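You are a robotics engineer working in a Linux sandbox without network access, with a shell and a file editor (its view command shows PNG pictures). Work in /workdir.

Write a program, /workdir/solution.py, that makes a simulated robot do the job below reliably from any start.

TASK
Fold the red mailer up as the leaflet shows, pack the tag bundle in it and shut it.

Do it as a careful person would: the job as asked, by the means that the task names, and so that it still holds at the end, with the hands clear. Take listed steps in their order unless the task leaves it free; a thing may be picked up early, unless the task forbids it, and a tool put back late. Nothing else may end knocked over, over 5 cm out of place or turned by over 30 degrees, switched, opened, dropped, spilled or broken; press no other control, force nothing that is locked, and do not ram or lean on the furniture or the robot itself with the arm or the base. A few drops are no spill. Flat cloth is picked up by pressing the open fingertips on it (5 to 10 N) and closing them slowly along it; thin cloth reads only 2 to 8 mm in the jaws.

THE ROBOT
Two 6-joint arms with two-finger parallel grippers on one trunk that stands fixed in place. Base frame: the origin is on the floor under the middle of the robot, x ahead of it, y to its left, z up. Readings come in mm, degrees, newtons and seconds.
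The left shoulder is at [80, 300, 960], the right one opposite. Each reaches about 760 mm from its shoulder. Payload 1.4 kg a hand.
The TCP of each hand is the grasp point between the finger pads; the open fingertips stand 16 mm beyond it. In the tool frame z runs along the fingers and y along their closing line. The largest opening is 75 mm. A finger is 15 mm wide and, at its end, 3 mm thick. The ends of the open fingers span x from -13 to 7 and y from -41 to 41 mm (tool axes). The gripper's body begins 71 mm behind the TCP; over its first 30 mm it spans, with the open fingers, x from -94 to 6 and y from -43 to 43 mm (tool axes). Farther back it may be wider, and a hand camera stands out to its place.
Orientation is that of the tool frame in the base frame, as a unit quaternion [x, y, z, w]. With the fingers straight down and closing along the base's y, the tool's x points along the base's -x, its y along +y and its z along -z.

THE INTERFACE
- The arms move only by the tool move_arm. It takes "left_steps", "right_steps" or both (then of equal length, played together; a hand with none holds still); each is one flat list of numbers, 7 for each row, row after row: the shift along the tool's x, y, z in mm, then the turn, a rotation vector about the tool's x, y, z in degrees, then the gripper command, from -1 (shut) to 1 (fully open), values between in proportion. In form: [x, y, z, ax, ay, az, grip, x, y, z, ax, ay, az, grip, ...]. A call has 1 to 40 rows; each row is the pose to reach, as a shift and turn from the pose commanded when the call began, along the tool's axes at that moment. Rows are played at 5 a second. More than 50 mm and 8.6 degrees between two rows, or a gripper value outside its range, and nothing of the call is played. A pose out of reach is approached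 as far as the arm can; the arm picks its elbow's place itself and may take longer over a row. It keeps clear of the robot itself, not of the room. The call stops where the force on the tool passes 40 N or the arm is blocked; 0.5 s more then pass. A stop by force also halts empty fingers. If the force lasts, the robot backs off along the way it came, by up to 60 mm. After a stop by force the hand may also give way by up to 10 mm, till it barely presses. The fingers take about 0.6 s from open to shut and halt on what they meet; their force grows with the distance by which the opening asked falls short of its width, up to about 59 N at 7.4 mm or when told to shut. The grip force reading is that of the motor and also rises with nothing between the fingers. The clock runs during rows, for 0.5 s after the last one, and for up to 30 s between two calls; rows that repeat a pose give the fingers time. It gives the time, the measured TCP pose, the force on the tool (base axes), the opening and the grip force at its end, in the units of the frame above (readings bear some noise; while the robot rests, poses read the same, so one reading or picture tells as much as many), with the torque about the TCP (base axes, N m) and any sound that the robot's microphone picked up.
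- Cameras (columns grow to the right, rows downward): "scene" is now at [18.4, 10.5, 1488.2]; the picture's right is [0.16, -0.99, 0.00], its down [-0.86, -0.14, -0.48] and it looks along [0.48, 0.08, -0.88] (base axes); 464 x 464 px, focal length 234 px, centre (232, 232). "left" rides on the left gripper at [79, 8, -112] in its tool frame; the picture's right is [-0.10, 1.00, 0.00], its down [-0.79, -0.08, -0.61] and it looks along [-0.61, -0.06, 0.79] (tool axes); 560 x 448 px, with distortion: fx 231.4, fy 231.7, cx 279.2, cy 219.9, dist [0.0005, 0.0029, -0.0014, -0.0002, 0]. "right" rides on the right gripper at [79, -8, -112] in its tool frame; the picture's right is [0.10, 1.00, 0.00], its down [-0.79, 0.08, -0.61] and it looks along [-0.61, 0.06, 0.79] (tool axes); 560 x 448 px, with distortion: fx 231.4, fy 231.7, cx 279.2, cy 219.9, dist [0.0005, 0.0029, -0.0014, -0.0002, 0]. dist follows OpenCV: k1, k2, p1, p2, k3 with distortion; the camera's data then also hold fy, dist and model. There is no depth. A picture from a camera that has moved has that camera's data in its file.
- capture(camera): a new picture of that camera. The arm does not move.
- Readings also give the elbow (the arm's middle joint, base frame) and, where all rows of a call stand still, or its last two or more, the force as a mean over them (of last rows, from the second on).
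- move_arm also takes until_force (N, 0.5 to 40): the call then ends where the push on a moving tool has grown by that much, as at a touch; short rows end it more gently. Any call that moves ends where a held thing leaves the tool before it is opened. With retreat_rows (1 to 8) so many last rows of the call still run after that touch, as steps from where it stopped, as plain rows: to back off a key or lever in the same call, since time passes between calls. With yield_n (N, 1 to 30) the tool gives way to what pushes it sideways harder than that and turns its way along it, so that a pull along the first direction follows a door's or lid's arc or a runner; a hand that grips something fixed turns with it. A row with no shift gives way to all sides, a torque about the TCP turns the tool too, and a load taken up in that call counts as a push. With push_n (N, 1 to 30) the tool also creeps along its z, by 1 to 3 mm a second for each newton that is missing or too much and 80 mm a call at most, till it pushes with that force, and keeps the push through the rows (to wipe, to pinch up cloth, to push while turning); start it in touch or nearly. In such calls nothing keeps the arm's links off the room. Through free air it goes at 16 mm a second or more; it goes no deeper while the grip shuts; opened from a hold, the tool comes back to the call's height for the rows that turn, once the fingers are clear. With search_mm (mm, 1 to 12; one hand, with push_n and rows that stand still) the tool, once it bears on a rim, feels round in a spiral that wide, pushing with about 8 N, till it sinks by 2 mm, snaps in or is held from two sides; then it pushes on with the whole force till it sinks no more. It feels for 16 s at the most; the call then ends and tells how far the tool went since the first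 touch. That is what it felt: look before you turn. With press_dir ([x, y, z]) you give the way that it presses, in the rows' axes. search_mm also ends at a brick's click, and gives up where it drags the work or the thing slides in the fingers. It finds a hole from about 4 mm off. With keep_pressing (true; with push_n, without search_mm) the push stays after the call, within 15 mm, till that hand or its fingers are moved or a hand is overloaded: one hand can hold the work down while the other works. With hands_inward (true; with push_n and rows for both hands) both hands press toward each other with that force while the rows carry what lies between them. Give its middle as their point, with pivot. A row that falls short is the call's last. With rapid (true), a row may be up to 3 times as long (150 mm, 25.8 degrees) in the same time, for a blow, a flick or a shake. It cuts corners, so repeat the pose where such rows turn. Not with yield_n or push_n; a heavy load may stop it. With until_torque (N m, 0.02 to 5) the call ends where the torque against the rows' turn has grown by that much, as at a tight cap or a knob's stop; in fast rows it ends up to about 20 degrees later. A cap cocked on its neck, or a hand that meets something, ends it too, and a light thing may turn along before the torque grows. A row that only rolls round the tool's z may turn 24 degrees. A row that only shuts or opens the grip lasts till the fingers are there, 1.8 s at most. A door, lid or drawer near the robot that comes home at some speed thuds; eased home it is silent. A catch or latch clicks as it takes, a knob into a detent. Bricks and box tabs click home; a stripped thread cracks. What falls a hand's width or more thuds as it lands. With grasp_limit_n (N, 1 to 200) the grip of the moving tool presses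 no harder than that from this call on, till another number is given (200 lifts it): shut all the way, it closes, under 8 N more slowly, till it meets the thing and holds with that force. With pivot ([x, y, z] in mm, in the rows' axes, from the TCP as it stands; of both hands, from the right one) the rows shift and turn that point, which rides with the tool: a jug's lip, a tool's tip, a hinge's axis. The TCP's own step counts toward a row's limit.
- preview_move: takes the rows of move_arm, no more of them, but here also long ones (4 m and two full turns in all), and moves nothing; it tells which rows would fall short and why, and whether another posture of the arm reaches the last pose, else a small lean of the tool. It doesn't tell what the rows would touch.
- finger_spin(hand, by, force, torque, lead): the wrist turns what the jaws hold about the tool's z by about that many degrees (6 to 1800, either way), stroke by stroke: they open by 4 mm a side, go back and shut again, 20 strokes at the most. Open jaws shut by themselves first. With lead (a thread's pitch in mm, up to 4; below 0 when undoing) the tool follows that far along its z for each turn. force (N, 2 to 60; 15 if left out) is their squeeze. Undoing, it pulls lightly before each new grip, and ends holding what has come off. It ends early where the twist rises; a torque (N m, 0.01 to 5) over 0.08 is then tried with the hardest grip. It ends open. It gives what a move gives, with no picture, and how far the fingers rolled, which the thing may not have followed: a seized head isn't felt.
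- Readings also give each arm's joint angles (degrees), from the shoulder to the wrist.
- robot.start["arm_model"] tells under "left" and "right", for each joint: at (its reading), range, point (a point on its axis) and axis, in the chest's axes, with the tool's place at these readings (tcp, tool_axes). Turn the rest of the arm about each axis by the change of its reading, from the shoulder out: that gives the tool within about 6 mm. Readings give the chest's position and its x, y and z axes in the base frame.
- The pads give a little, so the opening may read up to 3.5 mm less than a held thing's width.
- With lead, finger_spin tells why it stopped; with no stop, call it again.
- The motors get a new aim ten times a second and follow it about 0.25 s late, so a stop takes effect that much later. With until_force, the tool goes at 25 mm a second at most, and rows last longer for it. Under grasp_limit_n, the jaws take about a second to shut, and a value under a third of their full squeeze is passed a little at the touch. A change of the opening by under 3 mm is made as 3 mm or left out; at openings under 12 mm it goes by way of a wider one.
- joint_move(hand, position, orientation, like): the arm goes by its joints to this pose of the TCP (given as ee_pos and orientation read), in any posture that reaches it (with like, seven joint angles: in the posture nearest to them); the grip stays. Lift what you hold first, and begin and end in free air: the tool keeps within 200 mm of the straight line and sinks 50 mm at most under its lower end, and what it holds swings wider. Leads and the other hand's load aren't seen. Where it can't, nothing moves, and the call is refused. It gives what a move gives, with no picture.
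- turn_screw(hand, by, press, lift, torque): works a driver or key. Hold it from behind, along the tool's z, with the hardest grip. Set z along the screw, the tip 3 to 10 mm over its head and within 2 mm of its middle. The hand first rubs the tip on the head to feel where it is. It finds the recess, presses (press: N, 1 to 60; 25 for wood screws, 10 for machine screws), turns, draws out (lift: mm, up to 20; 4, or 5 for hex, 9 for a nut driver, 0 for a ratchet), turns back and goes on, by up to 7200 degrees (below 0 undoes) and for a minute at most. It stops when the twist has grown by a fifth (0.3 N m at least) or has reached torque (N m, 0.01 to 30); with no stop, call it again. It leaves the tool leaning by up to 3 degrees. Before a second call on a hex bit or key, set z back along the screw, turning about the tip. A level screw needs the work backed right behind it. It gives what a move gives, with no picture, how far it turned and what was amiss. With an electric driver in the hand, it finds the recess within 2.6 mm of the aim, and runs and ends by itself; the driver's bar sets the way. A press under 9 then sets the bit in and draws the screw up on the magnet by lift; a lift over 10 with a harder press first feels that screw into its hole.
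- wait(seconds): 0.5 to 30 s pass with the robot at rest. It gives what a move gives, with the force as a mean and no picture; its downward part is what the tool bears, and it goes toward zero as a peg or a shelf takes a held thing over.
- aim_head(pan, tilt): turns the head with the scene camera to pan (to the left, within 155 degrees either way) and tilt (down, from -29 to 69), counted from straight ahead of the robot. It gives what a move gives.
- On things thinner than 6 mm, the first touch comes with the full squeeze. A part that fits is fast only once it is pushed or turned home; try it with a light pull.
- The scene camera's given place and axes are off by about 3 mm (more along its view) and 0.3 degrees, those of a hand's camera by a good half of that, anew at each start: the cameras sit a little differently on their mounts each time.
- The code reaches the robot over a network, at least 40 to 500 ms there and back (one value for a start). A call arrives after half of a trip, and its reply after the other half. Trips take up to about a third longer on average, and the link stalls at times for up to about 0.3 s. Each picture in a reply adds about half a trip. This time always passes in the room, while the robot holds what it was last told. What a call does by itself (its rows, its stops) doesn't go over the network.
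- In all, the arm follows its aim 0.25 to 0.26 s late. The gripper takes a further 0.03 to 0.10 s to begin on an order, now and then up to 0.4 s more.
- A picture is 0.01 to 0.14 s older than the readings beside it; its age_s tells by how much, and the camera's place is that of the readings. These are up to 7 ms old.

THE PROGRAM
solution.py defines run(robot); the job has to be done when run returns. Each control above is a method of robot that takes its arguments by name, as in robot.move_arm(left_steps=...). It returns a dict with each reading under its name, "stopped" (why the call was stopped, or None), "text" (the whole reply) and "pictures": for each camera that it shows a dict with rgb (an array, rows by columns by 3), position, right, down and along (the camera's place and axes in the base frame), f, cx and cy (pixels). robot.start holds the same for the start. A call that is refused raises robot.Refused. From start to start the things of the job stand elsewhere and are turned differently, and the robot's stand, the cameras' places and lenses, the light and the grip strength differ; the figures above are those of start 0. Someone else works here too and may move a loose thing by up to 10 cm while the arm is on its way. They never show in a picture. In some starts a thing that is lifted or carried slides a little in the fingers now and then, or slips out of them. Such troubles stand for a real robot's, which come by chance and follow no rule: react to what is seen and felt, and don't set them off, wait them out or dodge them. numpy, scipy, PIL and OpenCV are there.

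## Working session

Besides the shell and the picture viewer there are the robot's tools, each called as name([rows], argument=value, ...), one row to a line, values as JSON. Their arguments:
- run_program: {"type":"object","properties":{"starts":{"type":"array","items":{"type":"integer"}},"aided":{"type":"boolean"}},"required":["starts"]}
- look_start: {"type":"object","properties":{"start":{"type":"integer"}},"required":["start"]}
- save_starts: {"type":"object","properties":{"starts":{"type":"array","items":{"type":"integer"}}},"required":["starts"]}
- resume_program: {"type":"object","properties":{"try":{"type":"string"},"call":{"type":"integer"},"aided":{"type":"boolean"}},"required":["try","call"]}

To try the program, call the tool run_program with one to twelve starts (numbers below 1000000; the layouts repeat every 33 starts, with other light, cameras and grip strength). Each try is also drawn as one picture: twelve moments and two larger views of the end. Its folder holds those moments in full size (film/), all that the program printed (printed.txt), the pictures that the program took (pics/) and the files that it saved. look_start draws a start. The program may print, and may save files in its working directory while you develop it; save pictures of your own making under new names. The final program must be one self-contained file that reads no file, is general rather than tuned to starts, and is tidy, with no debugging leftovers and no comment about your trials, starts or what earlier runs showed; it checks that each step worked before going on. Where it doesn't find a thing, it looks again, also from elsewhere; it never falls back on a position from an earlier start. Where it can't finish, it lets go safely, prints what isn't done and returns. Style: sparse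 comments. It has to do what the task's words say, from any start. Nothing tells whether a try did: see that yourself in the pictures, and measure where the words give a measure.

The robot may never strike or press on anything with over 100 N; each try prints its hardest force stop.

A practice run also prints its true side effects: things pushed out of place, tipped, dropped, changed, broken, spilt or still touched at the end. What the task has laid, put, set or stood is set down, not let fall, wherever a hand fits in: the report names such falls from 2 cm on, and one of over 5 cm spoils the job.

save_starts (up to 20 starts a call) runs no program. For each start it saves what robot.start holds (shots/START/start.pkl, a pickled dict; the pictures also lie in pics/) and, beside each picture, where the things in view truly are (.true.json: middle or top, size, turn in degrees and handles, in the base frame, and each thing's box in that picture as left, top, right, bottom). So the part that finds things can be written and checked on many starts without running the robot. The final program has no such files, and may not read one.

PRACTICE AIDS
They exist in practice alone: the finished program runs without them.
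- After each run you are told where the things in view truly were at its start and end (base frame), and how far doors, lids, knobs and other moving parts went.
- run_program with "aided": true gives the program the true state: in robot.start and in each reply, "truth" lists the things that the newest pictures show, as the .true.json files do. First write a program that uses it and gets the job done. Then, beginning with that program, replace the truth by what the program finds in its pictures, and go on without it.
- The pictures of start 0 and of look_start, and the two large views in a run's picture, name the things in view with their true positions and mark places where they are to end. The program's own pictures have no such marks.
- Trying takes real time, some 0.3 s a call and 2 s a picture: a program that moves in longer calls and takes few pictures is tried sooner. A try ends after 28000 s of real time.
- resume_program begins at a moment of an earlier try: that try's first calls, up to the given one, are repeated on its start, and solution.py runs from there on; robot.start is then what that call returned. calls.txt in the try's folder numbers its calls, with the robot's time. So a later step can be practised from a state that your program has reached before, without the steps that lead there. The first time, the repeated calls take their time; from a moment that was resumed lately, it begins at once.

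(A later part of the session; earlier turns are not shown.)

```bash
cd /workdir; ls; wc -l dev/[a-m]_*.py
```

```text
__pycache__
dev
dry.sh
l
lib.py
mk.sh
o
pics
runs
sheet.py
shots
solution.py
start0
tab.py
v
   128 dev/a_kin.py
   134 dev/b_model.py
   262 dev/c_view.py
   160 dev/d_arm.py
    73 dev/e_room.py
   119 dev/f_hands.py
   180 dev/g_eyes.py
   305 dev/h_move.py
   578 dev/k_job.py
    89 dev/m_run.py
  2028 total
```

```bash
cd /workdir; cat dev/k_job.py
```

```text
# ---------------------------------------------------------------- folding

LENGTH = {'front': 157, 'back': 157, 'lid': 145, 'tuck': 137, 'outer': 93, 'top': 87, 'ear': 43, 'wing': 83}
WORKER = {-1: 'left', 1: 'right'}
WALLS = 'front', 'back'
LID_DEPTH = 78  # from the TCP to the crease of the pinched lid


def moment(kind, angle):
    """What it takes to fold a crease so far, in N mm."""
    return 0.028 * LENGTH[kind] * np.clip(0.41 * angle + 8, 0, max(angle, 0))


def pad(R, toward, width):
    """The end of the pad of the finger that lies toward a side."""
    return vec(1, np.sign(R[:, 1] @ toward) * width / 2, 16)


def side_angles(s, outer, top, inner):
    return {('outer', s): outer, ('top', s): top, ('inner', s): inner}


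def front_push(box, lean, angle, share=1.0):
    """The outer pad on the front wall, at first on its overhanging edge; the tool starts with this lean."""
    width = np.interp(angle, (0, 40, 90), (75, 70, 30))
    R = frame(box.way(0.1, sin(np.interp(angle, (0, 60), (lean, 10))), -1), box.way(-1, 0))
    if angle < 80:
        depth = np.interp(angle, (30, 70), (lean - 2, 8))
        p, push = box.at(-42, -WALL - 45.5 * cos(angle), 0.8 + 45.5 * sin(angle)) + R[:, 2] * depth, box.way(0, 4)
    else:
        p = box.but({'front': angle}).at(-42, -WALL - 38, 0, 'front')
        push = moment('front', angle) / 38 * box.way(0, sin(angle), cos(angle))
    return Aim(p, R, width, push * share, pad(R, box.way(0, -1), width))


def wall_grip(box, angle, width=SHUT):
    box = box.but({'front': angle})
    return Aim(box.at(-42, -WALL - 22, CARD / 2, 'front'), frame(box.way(0, 1, 0, 'front'), box.way(-1, 0)), width)


def side_grip(box, tilt, width=SHUT):
    return Aim(box.at(-78, -20, 28), frame(box.way(0, sin(tilt), -cos(tilt)), box.way(0, -1)), width)


def way_to(start, end):
    return places_between(start, vec(*end[:2], start[2] + wrap(end[2] - start[2])))


class Folder(Mover):
    def __init__(self, robot):
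        super().__init__(robot)
        self.lid_depth = LID_DEPTH

    def hold(self, hand, work, boxes, spots, force=20, gripping=False):
        """Pins the card down on one of these spots, clear of the other hand's work and of the card in all these states."""
        card = np.vstack([card_points(box, ['bottom']) for box in boxes])
        card = card[card[:, 2] > TABLE + 4]
        work = work[::max(len(work) // 7, 1)] + work[-1:]
        out = outward(hand, self.box.origin)[0]

        def options():
            for tilt in (30, 20, 42):
                for azimuth in (0, 25, 50, -25, 75):
                    for roll in (0, 45, -45, 90, -90):
                        R = frame(pointing(out - SIGN[hand] * azimuth, tilt), -pointing(out, 90)) @ spin([0, 0, roll])
                        yield from (Aim(self.box.at(u, v, CARD), R, tip=lowest_tip(R)) for u, v in spots)

        def room(aim):
            own = min(self.room(hand, [aim, aim.shifted(-aim.R[:, 2] * 60)], work[-1]), hand_gap(aim, card).min(initial=99) + 6)
            return own if own < 4 else min(own, self.room(OTHER[hand], work, aim, alone=False))

        aim = choose(options(), room)
        if not gripping and self.room(hand, [aim], alone=False) < min(room(aim), 15):
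            self.park(OTHER[hand])
        self.travel(hand, aim.shifted(-aim.R[:, 2] * 60))
        self.confirm()
        self.go(hand, aim.shifted(-aim.R[:, 2] * 4), speed=100)
        self.go(hand, aim.shifted(UP * 2), aim.but(push=-UP * 4), aim.but(push=-UP * force), speed=50)

    def skis(self, s, tilt=54, turn=0):
        """The orientation in which the slopes of both fingers lie level across a side of the box."""
        way = self.box.way(-s * cos(turn), sin(turn))
        return frame(way * sin(tilt) - UP * cos(tilt), way)

    def steady(self, s, work, v=-12, width=24):
        """Holds the box down by a finished side wall."""
        hand = WORKER[s]
        aims = (Aim(self.box.at(s * 78, v, 48.6), self.skis(s, tilt, turn), width, tip=vec(-15, 0, 6)) for tilt in (44, 50, 55) for turn in (0, -10, -20, 10, -30))
        aim = choose(aims, lambda aim: min(self.room(hand, [aim], work[0]), self.room(OTHER[hand], work, aim, alone=False) - 4), 14)
        self.travel(hand, aim.shifted(UP * 30))
        self.confirm()
        self.go(hand, aim.shifted(UP * 3), *[aim.but(push=-UP * force) for force in (7, 7, 11, 17)], speed=50)
        self.see()

    def ear_press(self, s, angles, alongs, force=0):
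        """The fingers on the top edges of a side's ears, so far along them, with the walls at these angles."""
        box = self.box.but(dict(zip(WALLS, angles)))
        front, back = (box.at(s * (EAR + along), k * (WALL + 54.3 - 0.6 * along), 0.8, (wall + ' ear', s))
                       for wall, k, along in zip(WALLS, (-1, 1), alongs))
        _, span, rise = (back - front) @ box.R
        R = spin(box.way(np.degrees(np.arctan2(rise, max(span, 50))), 0)) @ self.skis(s)
        return Aim((front + back) / 2, R, max(span - 11, SHUT), -UP * force, vec(-21, 0, 0))

    def wall_angles(self):
        return vec(*(self.box.angles[wall] for wall in WALLS))

    def raise_walls(self, s):
        """Draws the front and back walls upright by the ears of one side, and holds them so."""
        hand, press = WORKER[s], partial(self.ear_press, s)
        for _ in range(5):
            angles = self.wall_angles()
            alongs = choose((vec(a, a) for a in np.arange(26, 36, 0.5)), lambda a: OPEN - press(angles, a).width, 0, -np.inf)
            self.travel(hand, press(angles, alongs).shifted(UP * 30))
            self.confirm()
            self.go(hand, press(angles, alongs).shifted(UP * 3), *[press(angles, alongs, force) for force in (7, 7, 14, 14)], speed=50)
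            for goal, force in ((72, 18), (90, 18), (91, 18)):
                ends = np.maximum(angles, goal)
                self.play({hand: [press(a, alongs, force) for a in np.linspace(angles, ends, int((ends - angles).max() / 5) + 2)[1:]]})
                box, tool = self.see(dict(zip(WALLS, ends))), self.arms[hand].actual(vec(-21, 0, 0))
                angles = self.wall_angles()
                alongs = vec(*(s * box.local(tool.p + box.way(0, k * (tool.width + 11) / 2), (wall + ' ear', s))[0] - EAR for wall, k in zip(WALLS, (-1, 1))))
                print('    alongs', alongs, self.box.local(tool.p), tool.width)  #D
                if angles.min() > 85 or alongs.max() > 40:
                    break
            if angles.min() > 85 and alongs.max() < 33:
                return
            # the fingers have slid along the ears; the walls now rest steeper, which gives a better hold
            self.let_go(hand)
            self.see({'front': 66, 'back': 64})
        raise Trouble("the front and back walls don't come upright")

    def release(self, hand):
        self.let_go(hand)
        self.park(hand, OTHER[hand])

    def pry(self, hand, edge, angles, force):
        """Lifts a flat flap by the friction of a pad on its cut edge; gives the way off it."""
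        def pushed(angle, along, down=0, out=0):
            aim, inward = edge(angle)
            return aim.shifted(-inward * out, push=inward * along - UP * down)
        self.travel(hand, pushed(0, 0, out=4).shifted(UP * 30))
        self.go(hand, pushed(0, 0, out=4).shifted(UP * 3), speed=80)
        touch = (0, 1, 4), (0, 5, 4), (0, 5, 4), (3, 5, 2), (6, 4), (6, 4), (force(0) + 1, 2.5), (force(0), 1)
        self.play({hand: [pushed(0, *x) for x in touch] + [pushed(a, force(a)) for a in angles]})
        return pushed(angles[-1], 0), pushed(angles[-1] * 0.8, 0, out=22)

    # ------------------------------------------------------------ back wall

    def lid_edge(self, chord):
        box = self.box
        R, r = frame(box.way(0, -sin(4), -cos(4)), box.way(-1, 0)), TIP - WALL - min(chord, 45) ** 2 / 400
        return (Aim(box.at(0, WALL + r * cos(chord), r * sin(chord) + 0.2), R, 70, tip=pad(R, box.way(0, 1), 70)),
                box.way(0, -cos(chord), -sin(chord)))

    def lid_grip(self, back, bend, width=SHUT, share=0.0, place=None):
        box = Mailer(self.box.place if place is None else place, {'back': back, 'lid': bend})
        force = share * (moment('back', back) + moment('lid', -bend)) / (LID - WALL)
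        return Aim(box.at(0, LID, CARD / 2, 'lid'), frame(box.way(0, -1, 0, 'lid'), box.way(-1, 0)), width,
                   force * box.way(0, 0, 1, 'back'), vec(1, 0, self.lid_depth))

    def lift_lid(self):
        hand = 'left'
        # a first lift leaves the edge just off the table, where the pad gets below it
        self.go(hand, *self.pry(hand, self.lid_edge, np.arange(1, 20, 2), lambda a: 7), speed=60)
        for _ in range(5):
            self.pry(hand, self.lid_edge, np.r_[1:30:2, 31:65:3], lambda a: np.interp(a, (15, 40, 55), (4, 2, 1)))
            self.go(hand, self.lid_edge(0)[0].but(p=self.box.at(0, 84, 98), push=self.box.way(0, -1.5)), speed=70)
            back = self.see({'back': 33, 'lid': 59}, {'back': 0, 'lid': 0}).angles['back']
            if back > 15:
                return self.pinch_lid(back, 88 - back)
            self.box = self.box.but({'back': 0, 'lid': 0})
        raise Trouble("the lid doesn't lift")

    def pinch_lid(self, back, bend):
        self.lid_depth = LID_DEPTH
        self.go('left', self.lid_grip(back, bend, 30), *[self.lid_grip(back, bend)] * 4, speed=60, grasp_limit_n=40)
        crease, tool = self.see({'back': back, 'lid': bend}).at(0, LID, CARD / 2, 'lid'), self.arms['left'].actual()
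        self.lid_depth = (crease - tool.tcp()) @ tool.R[:, 2]

    def take_lid(self):
        """Takes the raised lid between the fingers, coming from its side."""
        self.lid_depth, back = LID_DEPTH, self.box.angles['back']
        rest, bend = self.box.angles['lid'], self.upright(self.box.place) - back

        def way_in(turn):
            wide = self.lid_grip(back, turn, OPEN)
            wide = wide.shifted(self.box.but({'lid': turn}).way(0, 0, np.clip(95 * sin(rest - turn), -45, 45), 'lid'))
            return [wide.shifted(self.box.way(-150, 0)), wide]
        aside, wide = choose(map(way_in, np.arange(max(rest, bend - 20), bend + 25, 5)), partial(self.room, 'left'), 5)
        self.travel('left', aside)
        self.confirm()
        self.go('left', wide, speed=90)
        self.pinch_lid(back, bend)

    def upright(self, place):
        """The angle at which the left arm can hold the lid with the blank at a place."""
        return choose(range(82, 120, 4), lambda back: self.arms['left'].joints(self.lid_grip(back, 0, place=place).shifted(UP * 4))[1], 8)

    def back_wall(self):
        grip, flat = self.lid_grip, self.box.at(0, TIP, 0, 'tuck')[2] < TABLE + 60
        if flat:
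            self.box = Mailer(self.box.place)
            self.bring_blank()
        self.loose |= {'back', 'lid'}
        self.hold('right', [self.lid_edge(0)[0], self.lid_edge(40)[0], grip(90, 0), grip(140, -45)],
                  [self.box.but({'back': 140, 'lid': -45})], [(0, -18), (15, -18)])
        self.see()
        self.lift_lid() if flat else self.take_lid()
        self.go('left', *[grip(*x, share=1) for x in ((42, 45), (55, 32), (72, 16), (90, 0)) if x[0] > self.box.angles['back']], speed=60)
        self.go('left', *[grip(*x, share=1) for x in ((110, -20), (125, -35), (140, -45))], speed=70)
        self.peek()  #D
        self.go('left', grip(120, -30, share=0.5), grip(100, -15), grip(82, 0), speed=70)
        self.see({'back': 82, 'lid': 0})
        self.go('left', grip(82, 0).shifted(UP * 4))
        self.let_go('right')
        self.park('right')
        self.drag_by_lid()

    def drag_by_lid(self):
        """Takes the blank to where its front wall sticks out over the table's edge."""
        goal = choose((self.edge_place + (x, 0, 0) for x in range(14)), lambda place: self.front_room(Mailer(place), 8), 2, -np.inf)
        path = way_to(self.box.place, goal)
        backs = np.maximum.accumulate([self.upright(place) for place in path])
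        back, aim = backs[-1], goal
        self.go('left', *[self.lid_grip(a, 0, place=place).shifted(UP * 4) for a, place in zip(backs, path)], speed=100)
        self.box = self.box.but({'back': back, 'lid': 0})
        for _ in range(2):
            self.box = self.box.at_place(goal)
            miss = (Mailer(goal).at(-42, -RIM) - self.see().at(-42, -RIM))[0]
            if not 1.5 < abs(miss) < 25:
                break
            aim = aim + (miss, 0, 0)
            self.go('left', self.lid_grip(back, 0, place=aim).shifted(UP * 4), speed=50)
        box, wide = self.box, self.lid_grip(back, 0, OPEN, place=aim)
        self.hold('right', [self.arms['left'].aim, wide], [box], [(104, 0), (150, 0)], 12, gripping=True)
        self.go('left', wide, wide.shifted(box.way(-150, 0)), speed=100)
        self.box = box.but({'back': 72, 'lid': -12})
        self.let_go('right')
        self.park()

    # ------------------------------------------------------------ front wall

    def front_room(self, box, lean):
        return self.room('left', [front_push(box, lean, 0, 0).shifted(box.way(0, -lean / 2))])

    def front_wall(self):
        hand = 'left'
        if not 4 < self.table.front - self.box.at(-42, -RIM)[0] < 35 or abs(wrap(self.box.place[2] + 85)) > 18 or self.front_room(self.box, 6) < 0:
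            self.take_lid()
            self.drag_by_lid()
            self.see()
        self.loose.add('front')
        lean = choose(range(16, 5, -1), partial(self.front_room, self.box), 1)

        def push(angle, share=1.0):
            return front_push(self.box, lean, angle, share)
        self.hold('right', [push(a) for a in range(0, 141, 20)] + [wall_grip(self.box, 88)],
                  [self.box.but({'front': a}) for a in (90, 140)], [(40, 22), (55, 10)], 24)
        start = front_push(self.see(), lean, 0, 0).shifted(self.box.way(0, -lean / 2))
        self.travel(hand, start.shifted(self.box.way(0, 12, 30)))
        self.go(hand, start.shifted(UP * 14), start, push(0), speed=35)
        self.play({hand: [push(a) for a in np.r_[0, 0:40:2.5]]})
        self.peek()  #D
        self.play({hand: [push(a) for a in range(40, 141, 5)] + [push(a, 0) for a in range(135, 80, -10)]})
        if self.see({'front': 80}, {'front': 0}).angles['front'] < 50:
            raise Trouble("the front wall doesn't lift")
        self.go(hand, wall_grip(self.box, 88, 30), *[wall_grip(self.box, 88)] * 3, speed=60, grasp_limit_n=30)
        self.let_go('right')
        self.park('right')
        self.drag_to_bench(partial(wall_grip, angle=88))
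        self.box = self.box.but({'front': 74})
        self.go(hand, wall_grip(self.box, 74), *[wall_grip(self.box, 74, 30)] * 2, speed=60)
        self.release(hand)

    def drag_to_bench(self, grip):
        """Takes the box, which the left hand holds, to where the hands have room."""
        self.go('left', *[grip(Mailer(place)) for place in way_to(self.box.place, self.bench_place)], speed=80)
        self.box = self.box.at_place(self.bench_place)
< truncated lines 281-318 >
...60)], [self.box], [(-s * 10, 0), (-s * 25, 0)])
        self.see()
        for wall in WALLS:
            things = self.bundle.points()
            pushes = (partial(self.ear_push, s, wall, tilt=tilt) for tilt in (38, 33, 29))
            name, push = (wall + ' ear', s), choose(pushes, lambda push: hand_gap(push(-27), things).min(), 7, -np.inf)
            self.loose.add(name)
            for dwell in (10, 25, 40):
                first = self.box.angles[name] - 25
                if first > 60:
                    break
                self.travel(hand, push(first, 0).shifted(-40 * push(first).R[:, 2]))
                self.go(hand, push(first, 0), speed=70)
                self.play({hand: [push(a) for a in np.arange(first + 10, 162, 9)] + [push(162)] * dwell + [push(a, 0) for a in range(150, 60, -14)]})
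                self.let_go(hand, 50)
                self.see({name: 88, wall: 55}, {})
        self.release(OTHER[hand])

    # ------------------------------------------------------------ side walls

    def side_lean(self, s, lean):
        return self.box.R @ spin([0, s * lean, 0]) @ spin([28, 0, 0]) @ frame(-UP, (0, -1, 0))

    def side_edge(self, s, angle):
        box, R = self.box, self.side_lean(s, 4)
        return (Aim(box.at(s * (131 + 47 * cos(angle)), -22, 47 * sin(angle) + 0.2), R, 40, tip=pad(R, box.way(s, 0), 40) + (6, 0, 0)),
                box.way(-s * cos(angle), 0, -sin(angle)))

    def side_push(self, s, outer, over, lean=0, width=SHUT, reach=23, share=1.0):
        """One finger on the inner wall, which is turned by over against the outer wall."""
        box = self.box
        bent = box.but(side_angles(s, outer, over / 2, over / 2))
        p, R = bent.at(s * (INNER + reach), -6, 0, ('inner', s)), self.side_lean(s, lean)
        arms = [box.local(p) - box.local(bent.at(s * u, 0, 0.8, on)) for u, on in ((SIDE, 'bottom'), (130, ('top', s)))]
        force = np.linalg.solve([(-a[2], s * a[0]) for a in arms], [moment('outer', outer), moment('top', over / 2)])
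        force *= share * min(1, 4.5 / max(np.linalg.norm(force), 1e-6))
        tip = pad(R, box.way(-s, 0), width + np.interp(outer + over, (170, 200), (5.6, 0))) + (5, 0, 0)
        return Aim(p, R, width, box.way(s * force[0], 0, force[1]), tip)

    def lift_side(self, s):
        for _ in range(6):
            if self.box.at(s * END, 0, 0, ('inner', s))[2] > TABLE + 11 or self.box.angles['outer', s] > 30:
                return
            self.go(WORKER[s], *self.pry(WORKER[s], partial(self.side_edge, s), np.arange(4, 77, 6), lambda a: 4), speed=60)
            self.see(side_angles(s, 0, 17, 3), side_angles(s, 0, 0, 0))
        raise Trouble("a side doesn't lift")

    def roll_side(self, s, held, ease):
        hand, way, push = WORKER[s], self.box.way, partial(self.side_push, s)
        if self.box.angles['outer', s] < 75:
            under = push(0, 25, 50, share=0)
            self.travel(hand, under.shifted(way(s * 45, 0, 25)))
            self.go(hand, under.shifted(way(s * 30, 0)), under, push(10, 42, 50, share=0.5), push(35, 50, 45), push(50, 54, 35),
                    push(65, 60, 22, 25), push(80, 66, 10, 45), push(90, 75, 0, 56, 30), speed=45)
        else:
            self.travel(hand, push(90, 75, 0, 56, 30, 0).shifted(UP * 20))
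        if 'front' in self.loose:
            # walls that lean in would prop the top strip
            front, back = (self.box.angles[wall] for wall in WALLS)
            over = np.clip(max(front, back) - 88, 0, 3) + ease
            self.press_walls(held, OTHER[hand], 1.6 * over, np.clip((back - front) / 2, -3, 3), 17 - 2.5 * over)
        self.go(hand, *[push(*x, 32) for x in ((88, 105, -5, 56), (88, 130, -12, 54), (90, 152, -20, 42))], speed=45)
        self.peek()  #D

    def press_walls(self, held, hand, wider, aside, force):
        self.go(hand, *[held.but(width=max(held.width + wider, SHUT), push=self.box.way(0, aside, -force))] * 3, speed=30)
        self.peek()  #D

    def lock_side(self, s, held):
        """Pinches the doubled wall and slides down it till the tab drops into its slot; whether it has."""
        hand, R = WORKER[s], self.side_lean(s, -20)

        def pinch(u, z, width=None):
            gap = (SIDE + CARD / 2 - u) * cos(20) + (48.6 - z) * sin(20)
            return Aim(self.box.at(s * u, -6, z), R, gap if width is None else width, tip=pad(R, self.box.way(-s, 0), gap) + (5, 0, 0))
        self.heard, shut = '', pinch(75.2, 22.5, SHUT)
        self.go(hand, pinch(62, 19), pinch(62, 19), speed=40)
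        self.go(hand, pinch(68, 20.5, SHUT), *[shut] * 4, grasp_limit_n=30)
        self.peek()  #D
        for squeeze, down in ((5, 12), (18, 21)):
            if 'click' not in self.heard:
                self.go(hand, shut, shut, shut.shifted(-UP * down), speed=15, grasp_limit_n=squeeze)
                self.peek()  #D
            # it only takes while the front and back walls are square
            for press in ((0, 0, 17), (-3, 0, 20), (-3, 4, 20), (-3, -4, 20), (6, 0, 9), (0, 0, 14), (-7, 0, 23)):
                if 'click' not in self.heard and 'front' in self.loose:
                    self.press_walls(held, OTHER[hand], *press)
        self.go(hand, shut.shifted(-UP * 5), *[shut.shifted(-UP * 5, width=34)] * 3, grasp_limit_n=200)
        self.go(hand, shut.shifted(UP * 35, width=34), shut.shifted(self.box.way(s * 25, 0, 60), width=34), speed=90)
        return 'click' in self.heard

    def tab_shows(self, s):
        """Whether the holding hand's camera sees a side's white tab out of its slot."""
        view = self.look(WORKER[-s])
        sweep = np.array([self.box.at(s * u, v, z) for u, z in ((72, 3), (48, 3), (28, 30), (36, 40)) for v in (-7, 7)])
        green = view.rgb[..., 1][view.paint([sweep]) > view.hidden]
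        return len(green) < 100 or (green > 1.7 * np.median(green) + 30).sum() > 6

    def side(self, s):
        self.centre_box()
        self.loose |= set(side_angles(s, 0, 0, 0))
        push = partial(self.side_push, s)
        if 'front' in self.loose:
            self.raise_walls(-s)
        else:
            self.steady(-s, [self.side_edge(s, 76)[0], push(90, 75, 0, 56, 30), push(90, 152, -20, 42, 32), push(90, 180, -20, 12, 25)])
        held = self.arms[WORKER[-s]].aim
        done = dict.fromkeys([*side_angles(s, 0, 0, 0), ('front ear', s), ('back ear', s), *WALLS], 90)
        self.lift_side(s)
        for ease in (0, 1, -1):
            self.roll_side(s, held, ease)
            self.box = self.box.but(done)
            if not self.lock_side(s, held):
                self.press_walls(held, WORKER[-s], 0, 0, 17)
                tab = self.tab_shows(s)
                if self.see({}, side_angles(s, 88, 55, 85), side_angles(s, 60, 50, 60)).angles['outer', s] < 84 or tab:
                    continue
            self.box, self.loose = self.box.but(done), self.loose - set(done)
            return self.release(WORKER[-s])
        raise Trouble("a side wall's tab doesn't go into its slot")

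    # ------------------------------------------------------------ lid

    def wing_tilt(self, s, turn):
        return self.box.R @ spin([0, 0, -s * turn]) @ frame((-s * sin(50), 0, -cos(50)), (s, 0, 0))

    def wing_grip(self, s, angle, width=SHUT):
        p = self.box.but({'lid': 0, ('wing', s): angle}).at(s * (WING + 16), LID + 48, CARD / 2, ('wing', s))
        return Aim(p, self.wing_tilt(s, angle), width, tip=vec(-5, 0, 16))

    def wing_squeeze(self, s, angle, lid=0, behind=0, reach=23):
        """The front finger on the wing, the other one behind the lid."""
        box = self.box.but({'lid': 0})
        p, R = box.but({('wing', s): angle, 'lid': lid}).at(s * (WING + reach), LID + 52, 0, ('wing', s)), self.wing_tilt(s, 0)
        width = box.local(p, 'lid')[2] + behind
        tip = pad(R, box.way(0, -1), width + np.interp(angle, (70, 110), (5.6, 0))) - (6, 0, 0)
        return Aim(p, R, width, box.way(-s * np.interp(angle, (60, 100, 140), (0, 3.5, 0)), 0), tip)

    def turn_wing(self, s):
        hand, grip, way = WORKER[s], partial(self.wing_grip, s), self.box.way
        start = grip(0, 60).shifted(way(0, 8))
        self.travel(hand, start.shifted(way(s * 45, 0, 15)))
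        self.go(hand, start, grip(0, 30), *[grip(0)] * 3, speed=80, grasp_limit_n=25)
        self.play({hand: [grip(a) for a in np.linspace(5, 116, 23)]})
        self.pause(6)
        self.play({hand: [grip(a) for a in np.linspace(109, 66, 7)] + [grip(66, 16)] * 2})
        self.go(hand, grip(66, 16).shifted(way(s * 22, -30, 10)), speed=80)
        self.go(hand, self.wing_squeeze(s, 60, 0, 40).shifted(way(s * 45, -6, 5)))

    def squeeze_wing(self, s, most):
        hand, squeeze, way = WORKER[s], partial(self.wing_squeeze, s), self.box.way
        first, lid = min(self.box.angles['wing', s], 70), self.box.angles['lid']
        start = squeeze(first, lid, 40, 27)
        self.travel(hand, start.shifted(way(s * 45, -6, 5)))
        self.go(hand, start.shifted(way(s * 12, 0)), speed=80)
        self.go(hand, squeeze(80, lid, 40, 26), squeeze(95, lid / 2 - 4, 38, 24), squeeze(115, -13, 36), squeeze(128, -8, 15),
                squeeze(142), squeeze(most), squeeze(most), speed=45, grasp_limit_n=25)
        self.pause(4)
        self.peek()  #D
        loose = squeeze(most).about(POINT).but(width=62).shifted(way(0, -17))
        self.go(hand, loose, loose.shifted(way(s * 75, 0, 15)), speed=60)

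    def wing(self, s):
        name, grip = ('wing', s), partial(self.wing_grip, s)
        self.centre_box()
        self.loose.add(name)
        self.steady(-s, [grip(0), grip(60), grip(115), self.wing_squeeze(s, 165)])
        for most in (159, 159, 164, 169, 174):
            self.turn_wing(s) if self.box.angles[name] < 40 else self.squeeze_wing(s, most)
            # a wing that stands out more would jam on the side wall
            if self.see(*({name: a, 'lid': -3} for a in (88, 62, 0))).angles[name] > 84.5:
                self.loose.remove(name)
                return self.release(WORKER[-s])
        raise Trouble("a wing doesn't stay folded")

    def tuck_grip(self, lid, tuck, width=SHUT):
        box = self.box.but({'lid': lid, 'tuck': tuck})
        return Aim(box.at(-25, TUCK + 12, CARD / 2, 'tuck'), frame(box.way(0, -1, 0, 'tuck'), box.way(-1, 0)), width)

    def tuck_squeeze(self, lid, tuck, tilt=8, behind=0, reach=28, force=0):
        """One finger on the tuck flap, the other behind or on the lid."""
        box = self.box.but({'lid': lid, 'tuck': tuck})
        lean = np.interp(self.bench_place[0], (410, 480), (16, 25))
        p, R = box.at(-12, TUCK + reach, 0, 'tuck'), box.R @ spin([tilt, 0, 0]) @ frame((sin(lean), 0, -cos(lean)), (-1, 0, 0))
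        width = box.local(p, 'lid')[2] / cos(lid - tilt) + behind
        tip = pad(R, box.way(0, -1), width + np.interp(tuck + lid - tilt, (70, 110), (5.6, 0))) + (6, 0, 0)
        return Aim(p, R, width, unit(box.at(-12, LID, 0, 'lid') - p) * force, tip)

    def lid_press(self, lid, tilt, width, force):
        R = self.tuck_squeeze(lid, 90, tilt).R
        return Aim(self.box.but({'lid': lid}).at(-12, TUCK - 26, 0, 'lid'), R, width, -UP * force, pad(R, self.box.way(0, 1), width) + (6, 0, 0))

    def fold_tuck(self):
        hand, grip = 'left', self.tuck_grip
        starts = {tilt: grip(0, tilt, 70).shifted(self.box.way(0, 11 + tilt / 3)) for tilt in range(8, 33, 6)}
        tilt = choose(starts, lambda tilt: self.room(hand, [starts[tilt].shifted(UP * 45)]), 4)
        self.travel(hand, starts[tilt].shifted(UP * 45))
        self.go(hand, starts[tilt], grip(4, tilt, 30), *[grip(4, tilt)] * 3, speed=80, grasp_limit_n=25)
        self.play({hand: [grip(4 - 22 * t, tilt + (100 - tilt) * t) for t in np.linspace(0.05, 1, 20)]
                   + [grip(-18 + 14 * t, 100 - 48 * t) for t in np.linspace(0.15, 1, 7)] + [grip(-4, 52, 24)] * 2})
        self.go(hand, grip(-4, 52, 24).shifted(-grip(-4, 52).R[:, 2] * 40), speed=80)
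        self.see({'lid': -8, 'tuck': 50}, {'lid': -8})

    def bend_tuck(self):
        """Takes the tuck flap and the upright lid between the fingers, and bends the flap in."""
        hand, grip, squeeze = 'left', self.tuck_grip, self.tuck_squeeze
        self.centre_box()
        self.steady(1, [grip(4, 8), grip(-7, 50), grip(-18, 100), squeeze(15, 64, 0, 25), squeeze(0, 165)], -31, 12)
        for _ in range(3):
            if self.box.angles['tuck'] < 35:
                self.fold_tuck()
        start = squeeze(self.box.angles['lid'] - 3, 50, 8, 25, 31)
        self.travel(hand, start.shifted(self.box.way(0, 8, 20)))
        self.go(hand, start.shifted(self.box.way(0, 4, 4)), squeeze(8, 54, 4, 25, 30, 0.5), squeeze(16, 64, -2, 20, 29, 1),
                squeeze(20, 80, -8, 15, force=2), squeeze(22, 95, -8, 6, force=3), squeeze(22, 106, -8, force=3), squeeze(24, 112, -8),
                speed=45, grasp_limit_n=40)
        self.peek()  #D
        self.let_go('right')
        return 24

    def retake_tuck(self):
        """The same for a lid that stands half open."""
        lid, tuck = self.box.angles['lid'], min(self.box.angles['tuck'], 100)
        start = self.tuck_squeeze(lid, tuck, lid - 40, 22, 30)
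        self.travel('left', start.shifted(-45 * start.R[:, 2]))
        self.go('left', start.shifted(-3 * start.R[:, 2]), speed=45)
        self.go('left', *[self.tuck_squeeze(lid, a, lid - 40 + 8 * t, 10 - 10 * t) for t, a in zip((0, 0.5, 1, 1), (*np.linspace(tuck, 112, 3), 112))],
                speed=30, grasp_limit_n=40)
        self.pause(1)
        self.peek()  #D
        return lid

    def lid(self):
        hand, press = 'left', self.lid_press
        self.loose |= {'lid', 'tuck'}
        if self.box.angles['lid'] < 68:
            first = self.bend_tuck() if self.box.angles['lid'] < 12 else self.retake_tuck()
            self.play({hand: [self.tuck_squeeze(a, 112, a - 32) for a in np.linspace(first, 75, int(75 - first) // 4 + 2)[1:]]})
            self.peek()  #D
            self.go(hand, press(75, 25, 42, 2), speed=45)
        else:
            self.travel(hand, press(50, 5, 52, 0))
        self.go(hand, press(78, 5, 52, 3), speed=45)
        self.go(hand, press(89, 0, 56, 5), press(93, 0, 56, 10), press(93, 0, 56, 10), speed=30)
        self.peek()  #D
        self.box = self.box.but({'lid': 91, 'tuck': 88})
        self.park('right')
        # a crease that is held for a while springs back less
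        self.pause(8)
        self.let_go(hand, 110)
        self.inspect_lid()

    def inspect_lid(self):
        """Looks at the lid from above, then from the side."""
        outcomes = [{'lid': lid, 'tuck': tuck} for lid, tuck in ((90, 88), (72, 75), (50, 60), (15, 60))]
        box = self.see(*outcomes, place=(15, 15, 8))
        self.park()
        self.travel('right', self.wing_squeeze(1, 60, 0, 40).but(p=box.at(150, 0, 75)))
        if self.see(*outcomes).angles['lid'] > 84:
            self.loose -= {'lid', 'tuck'}
        self.park('right')
```

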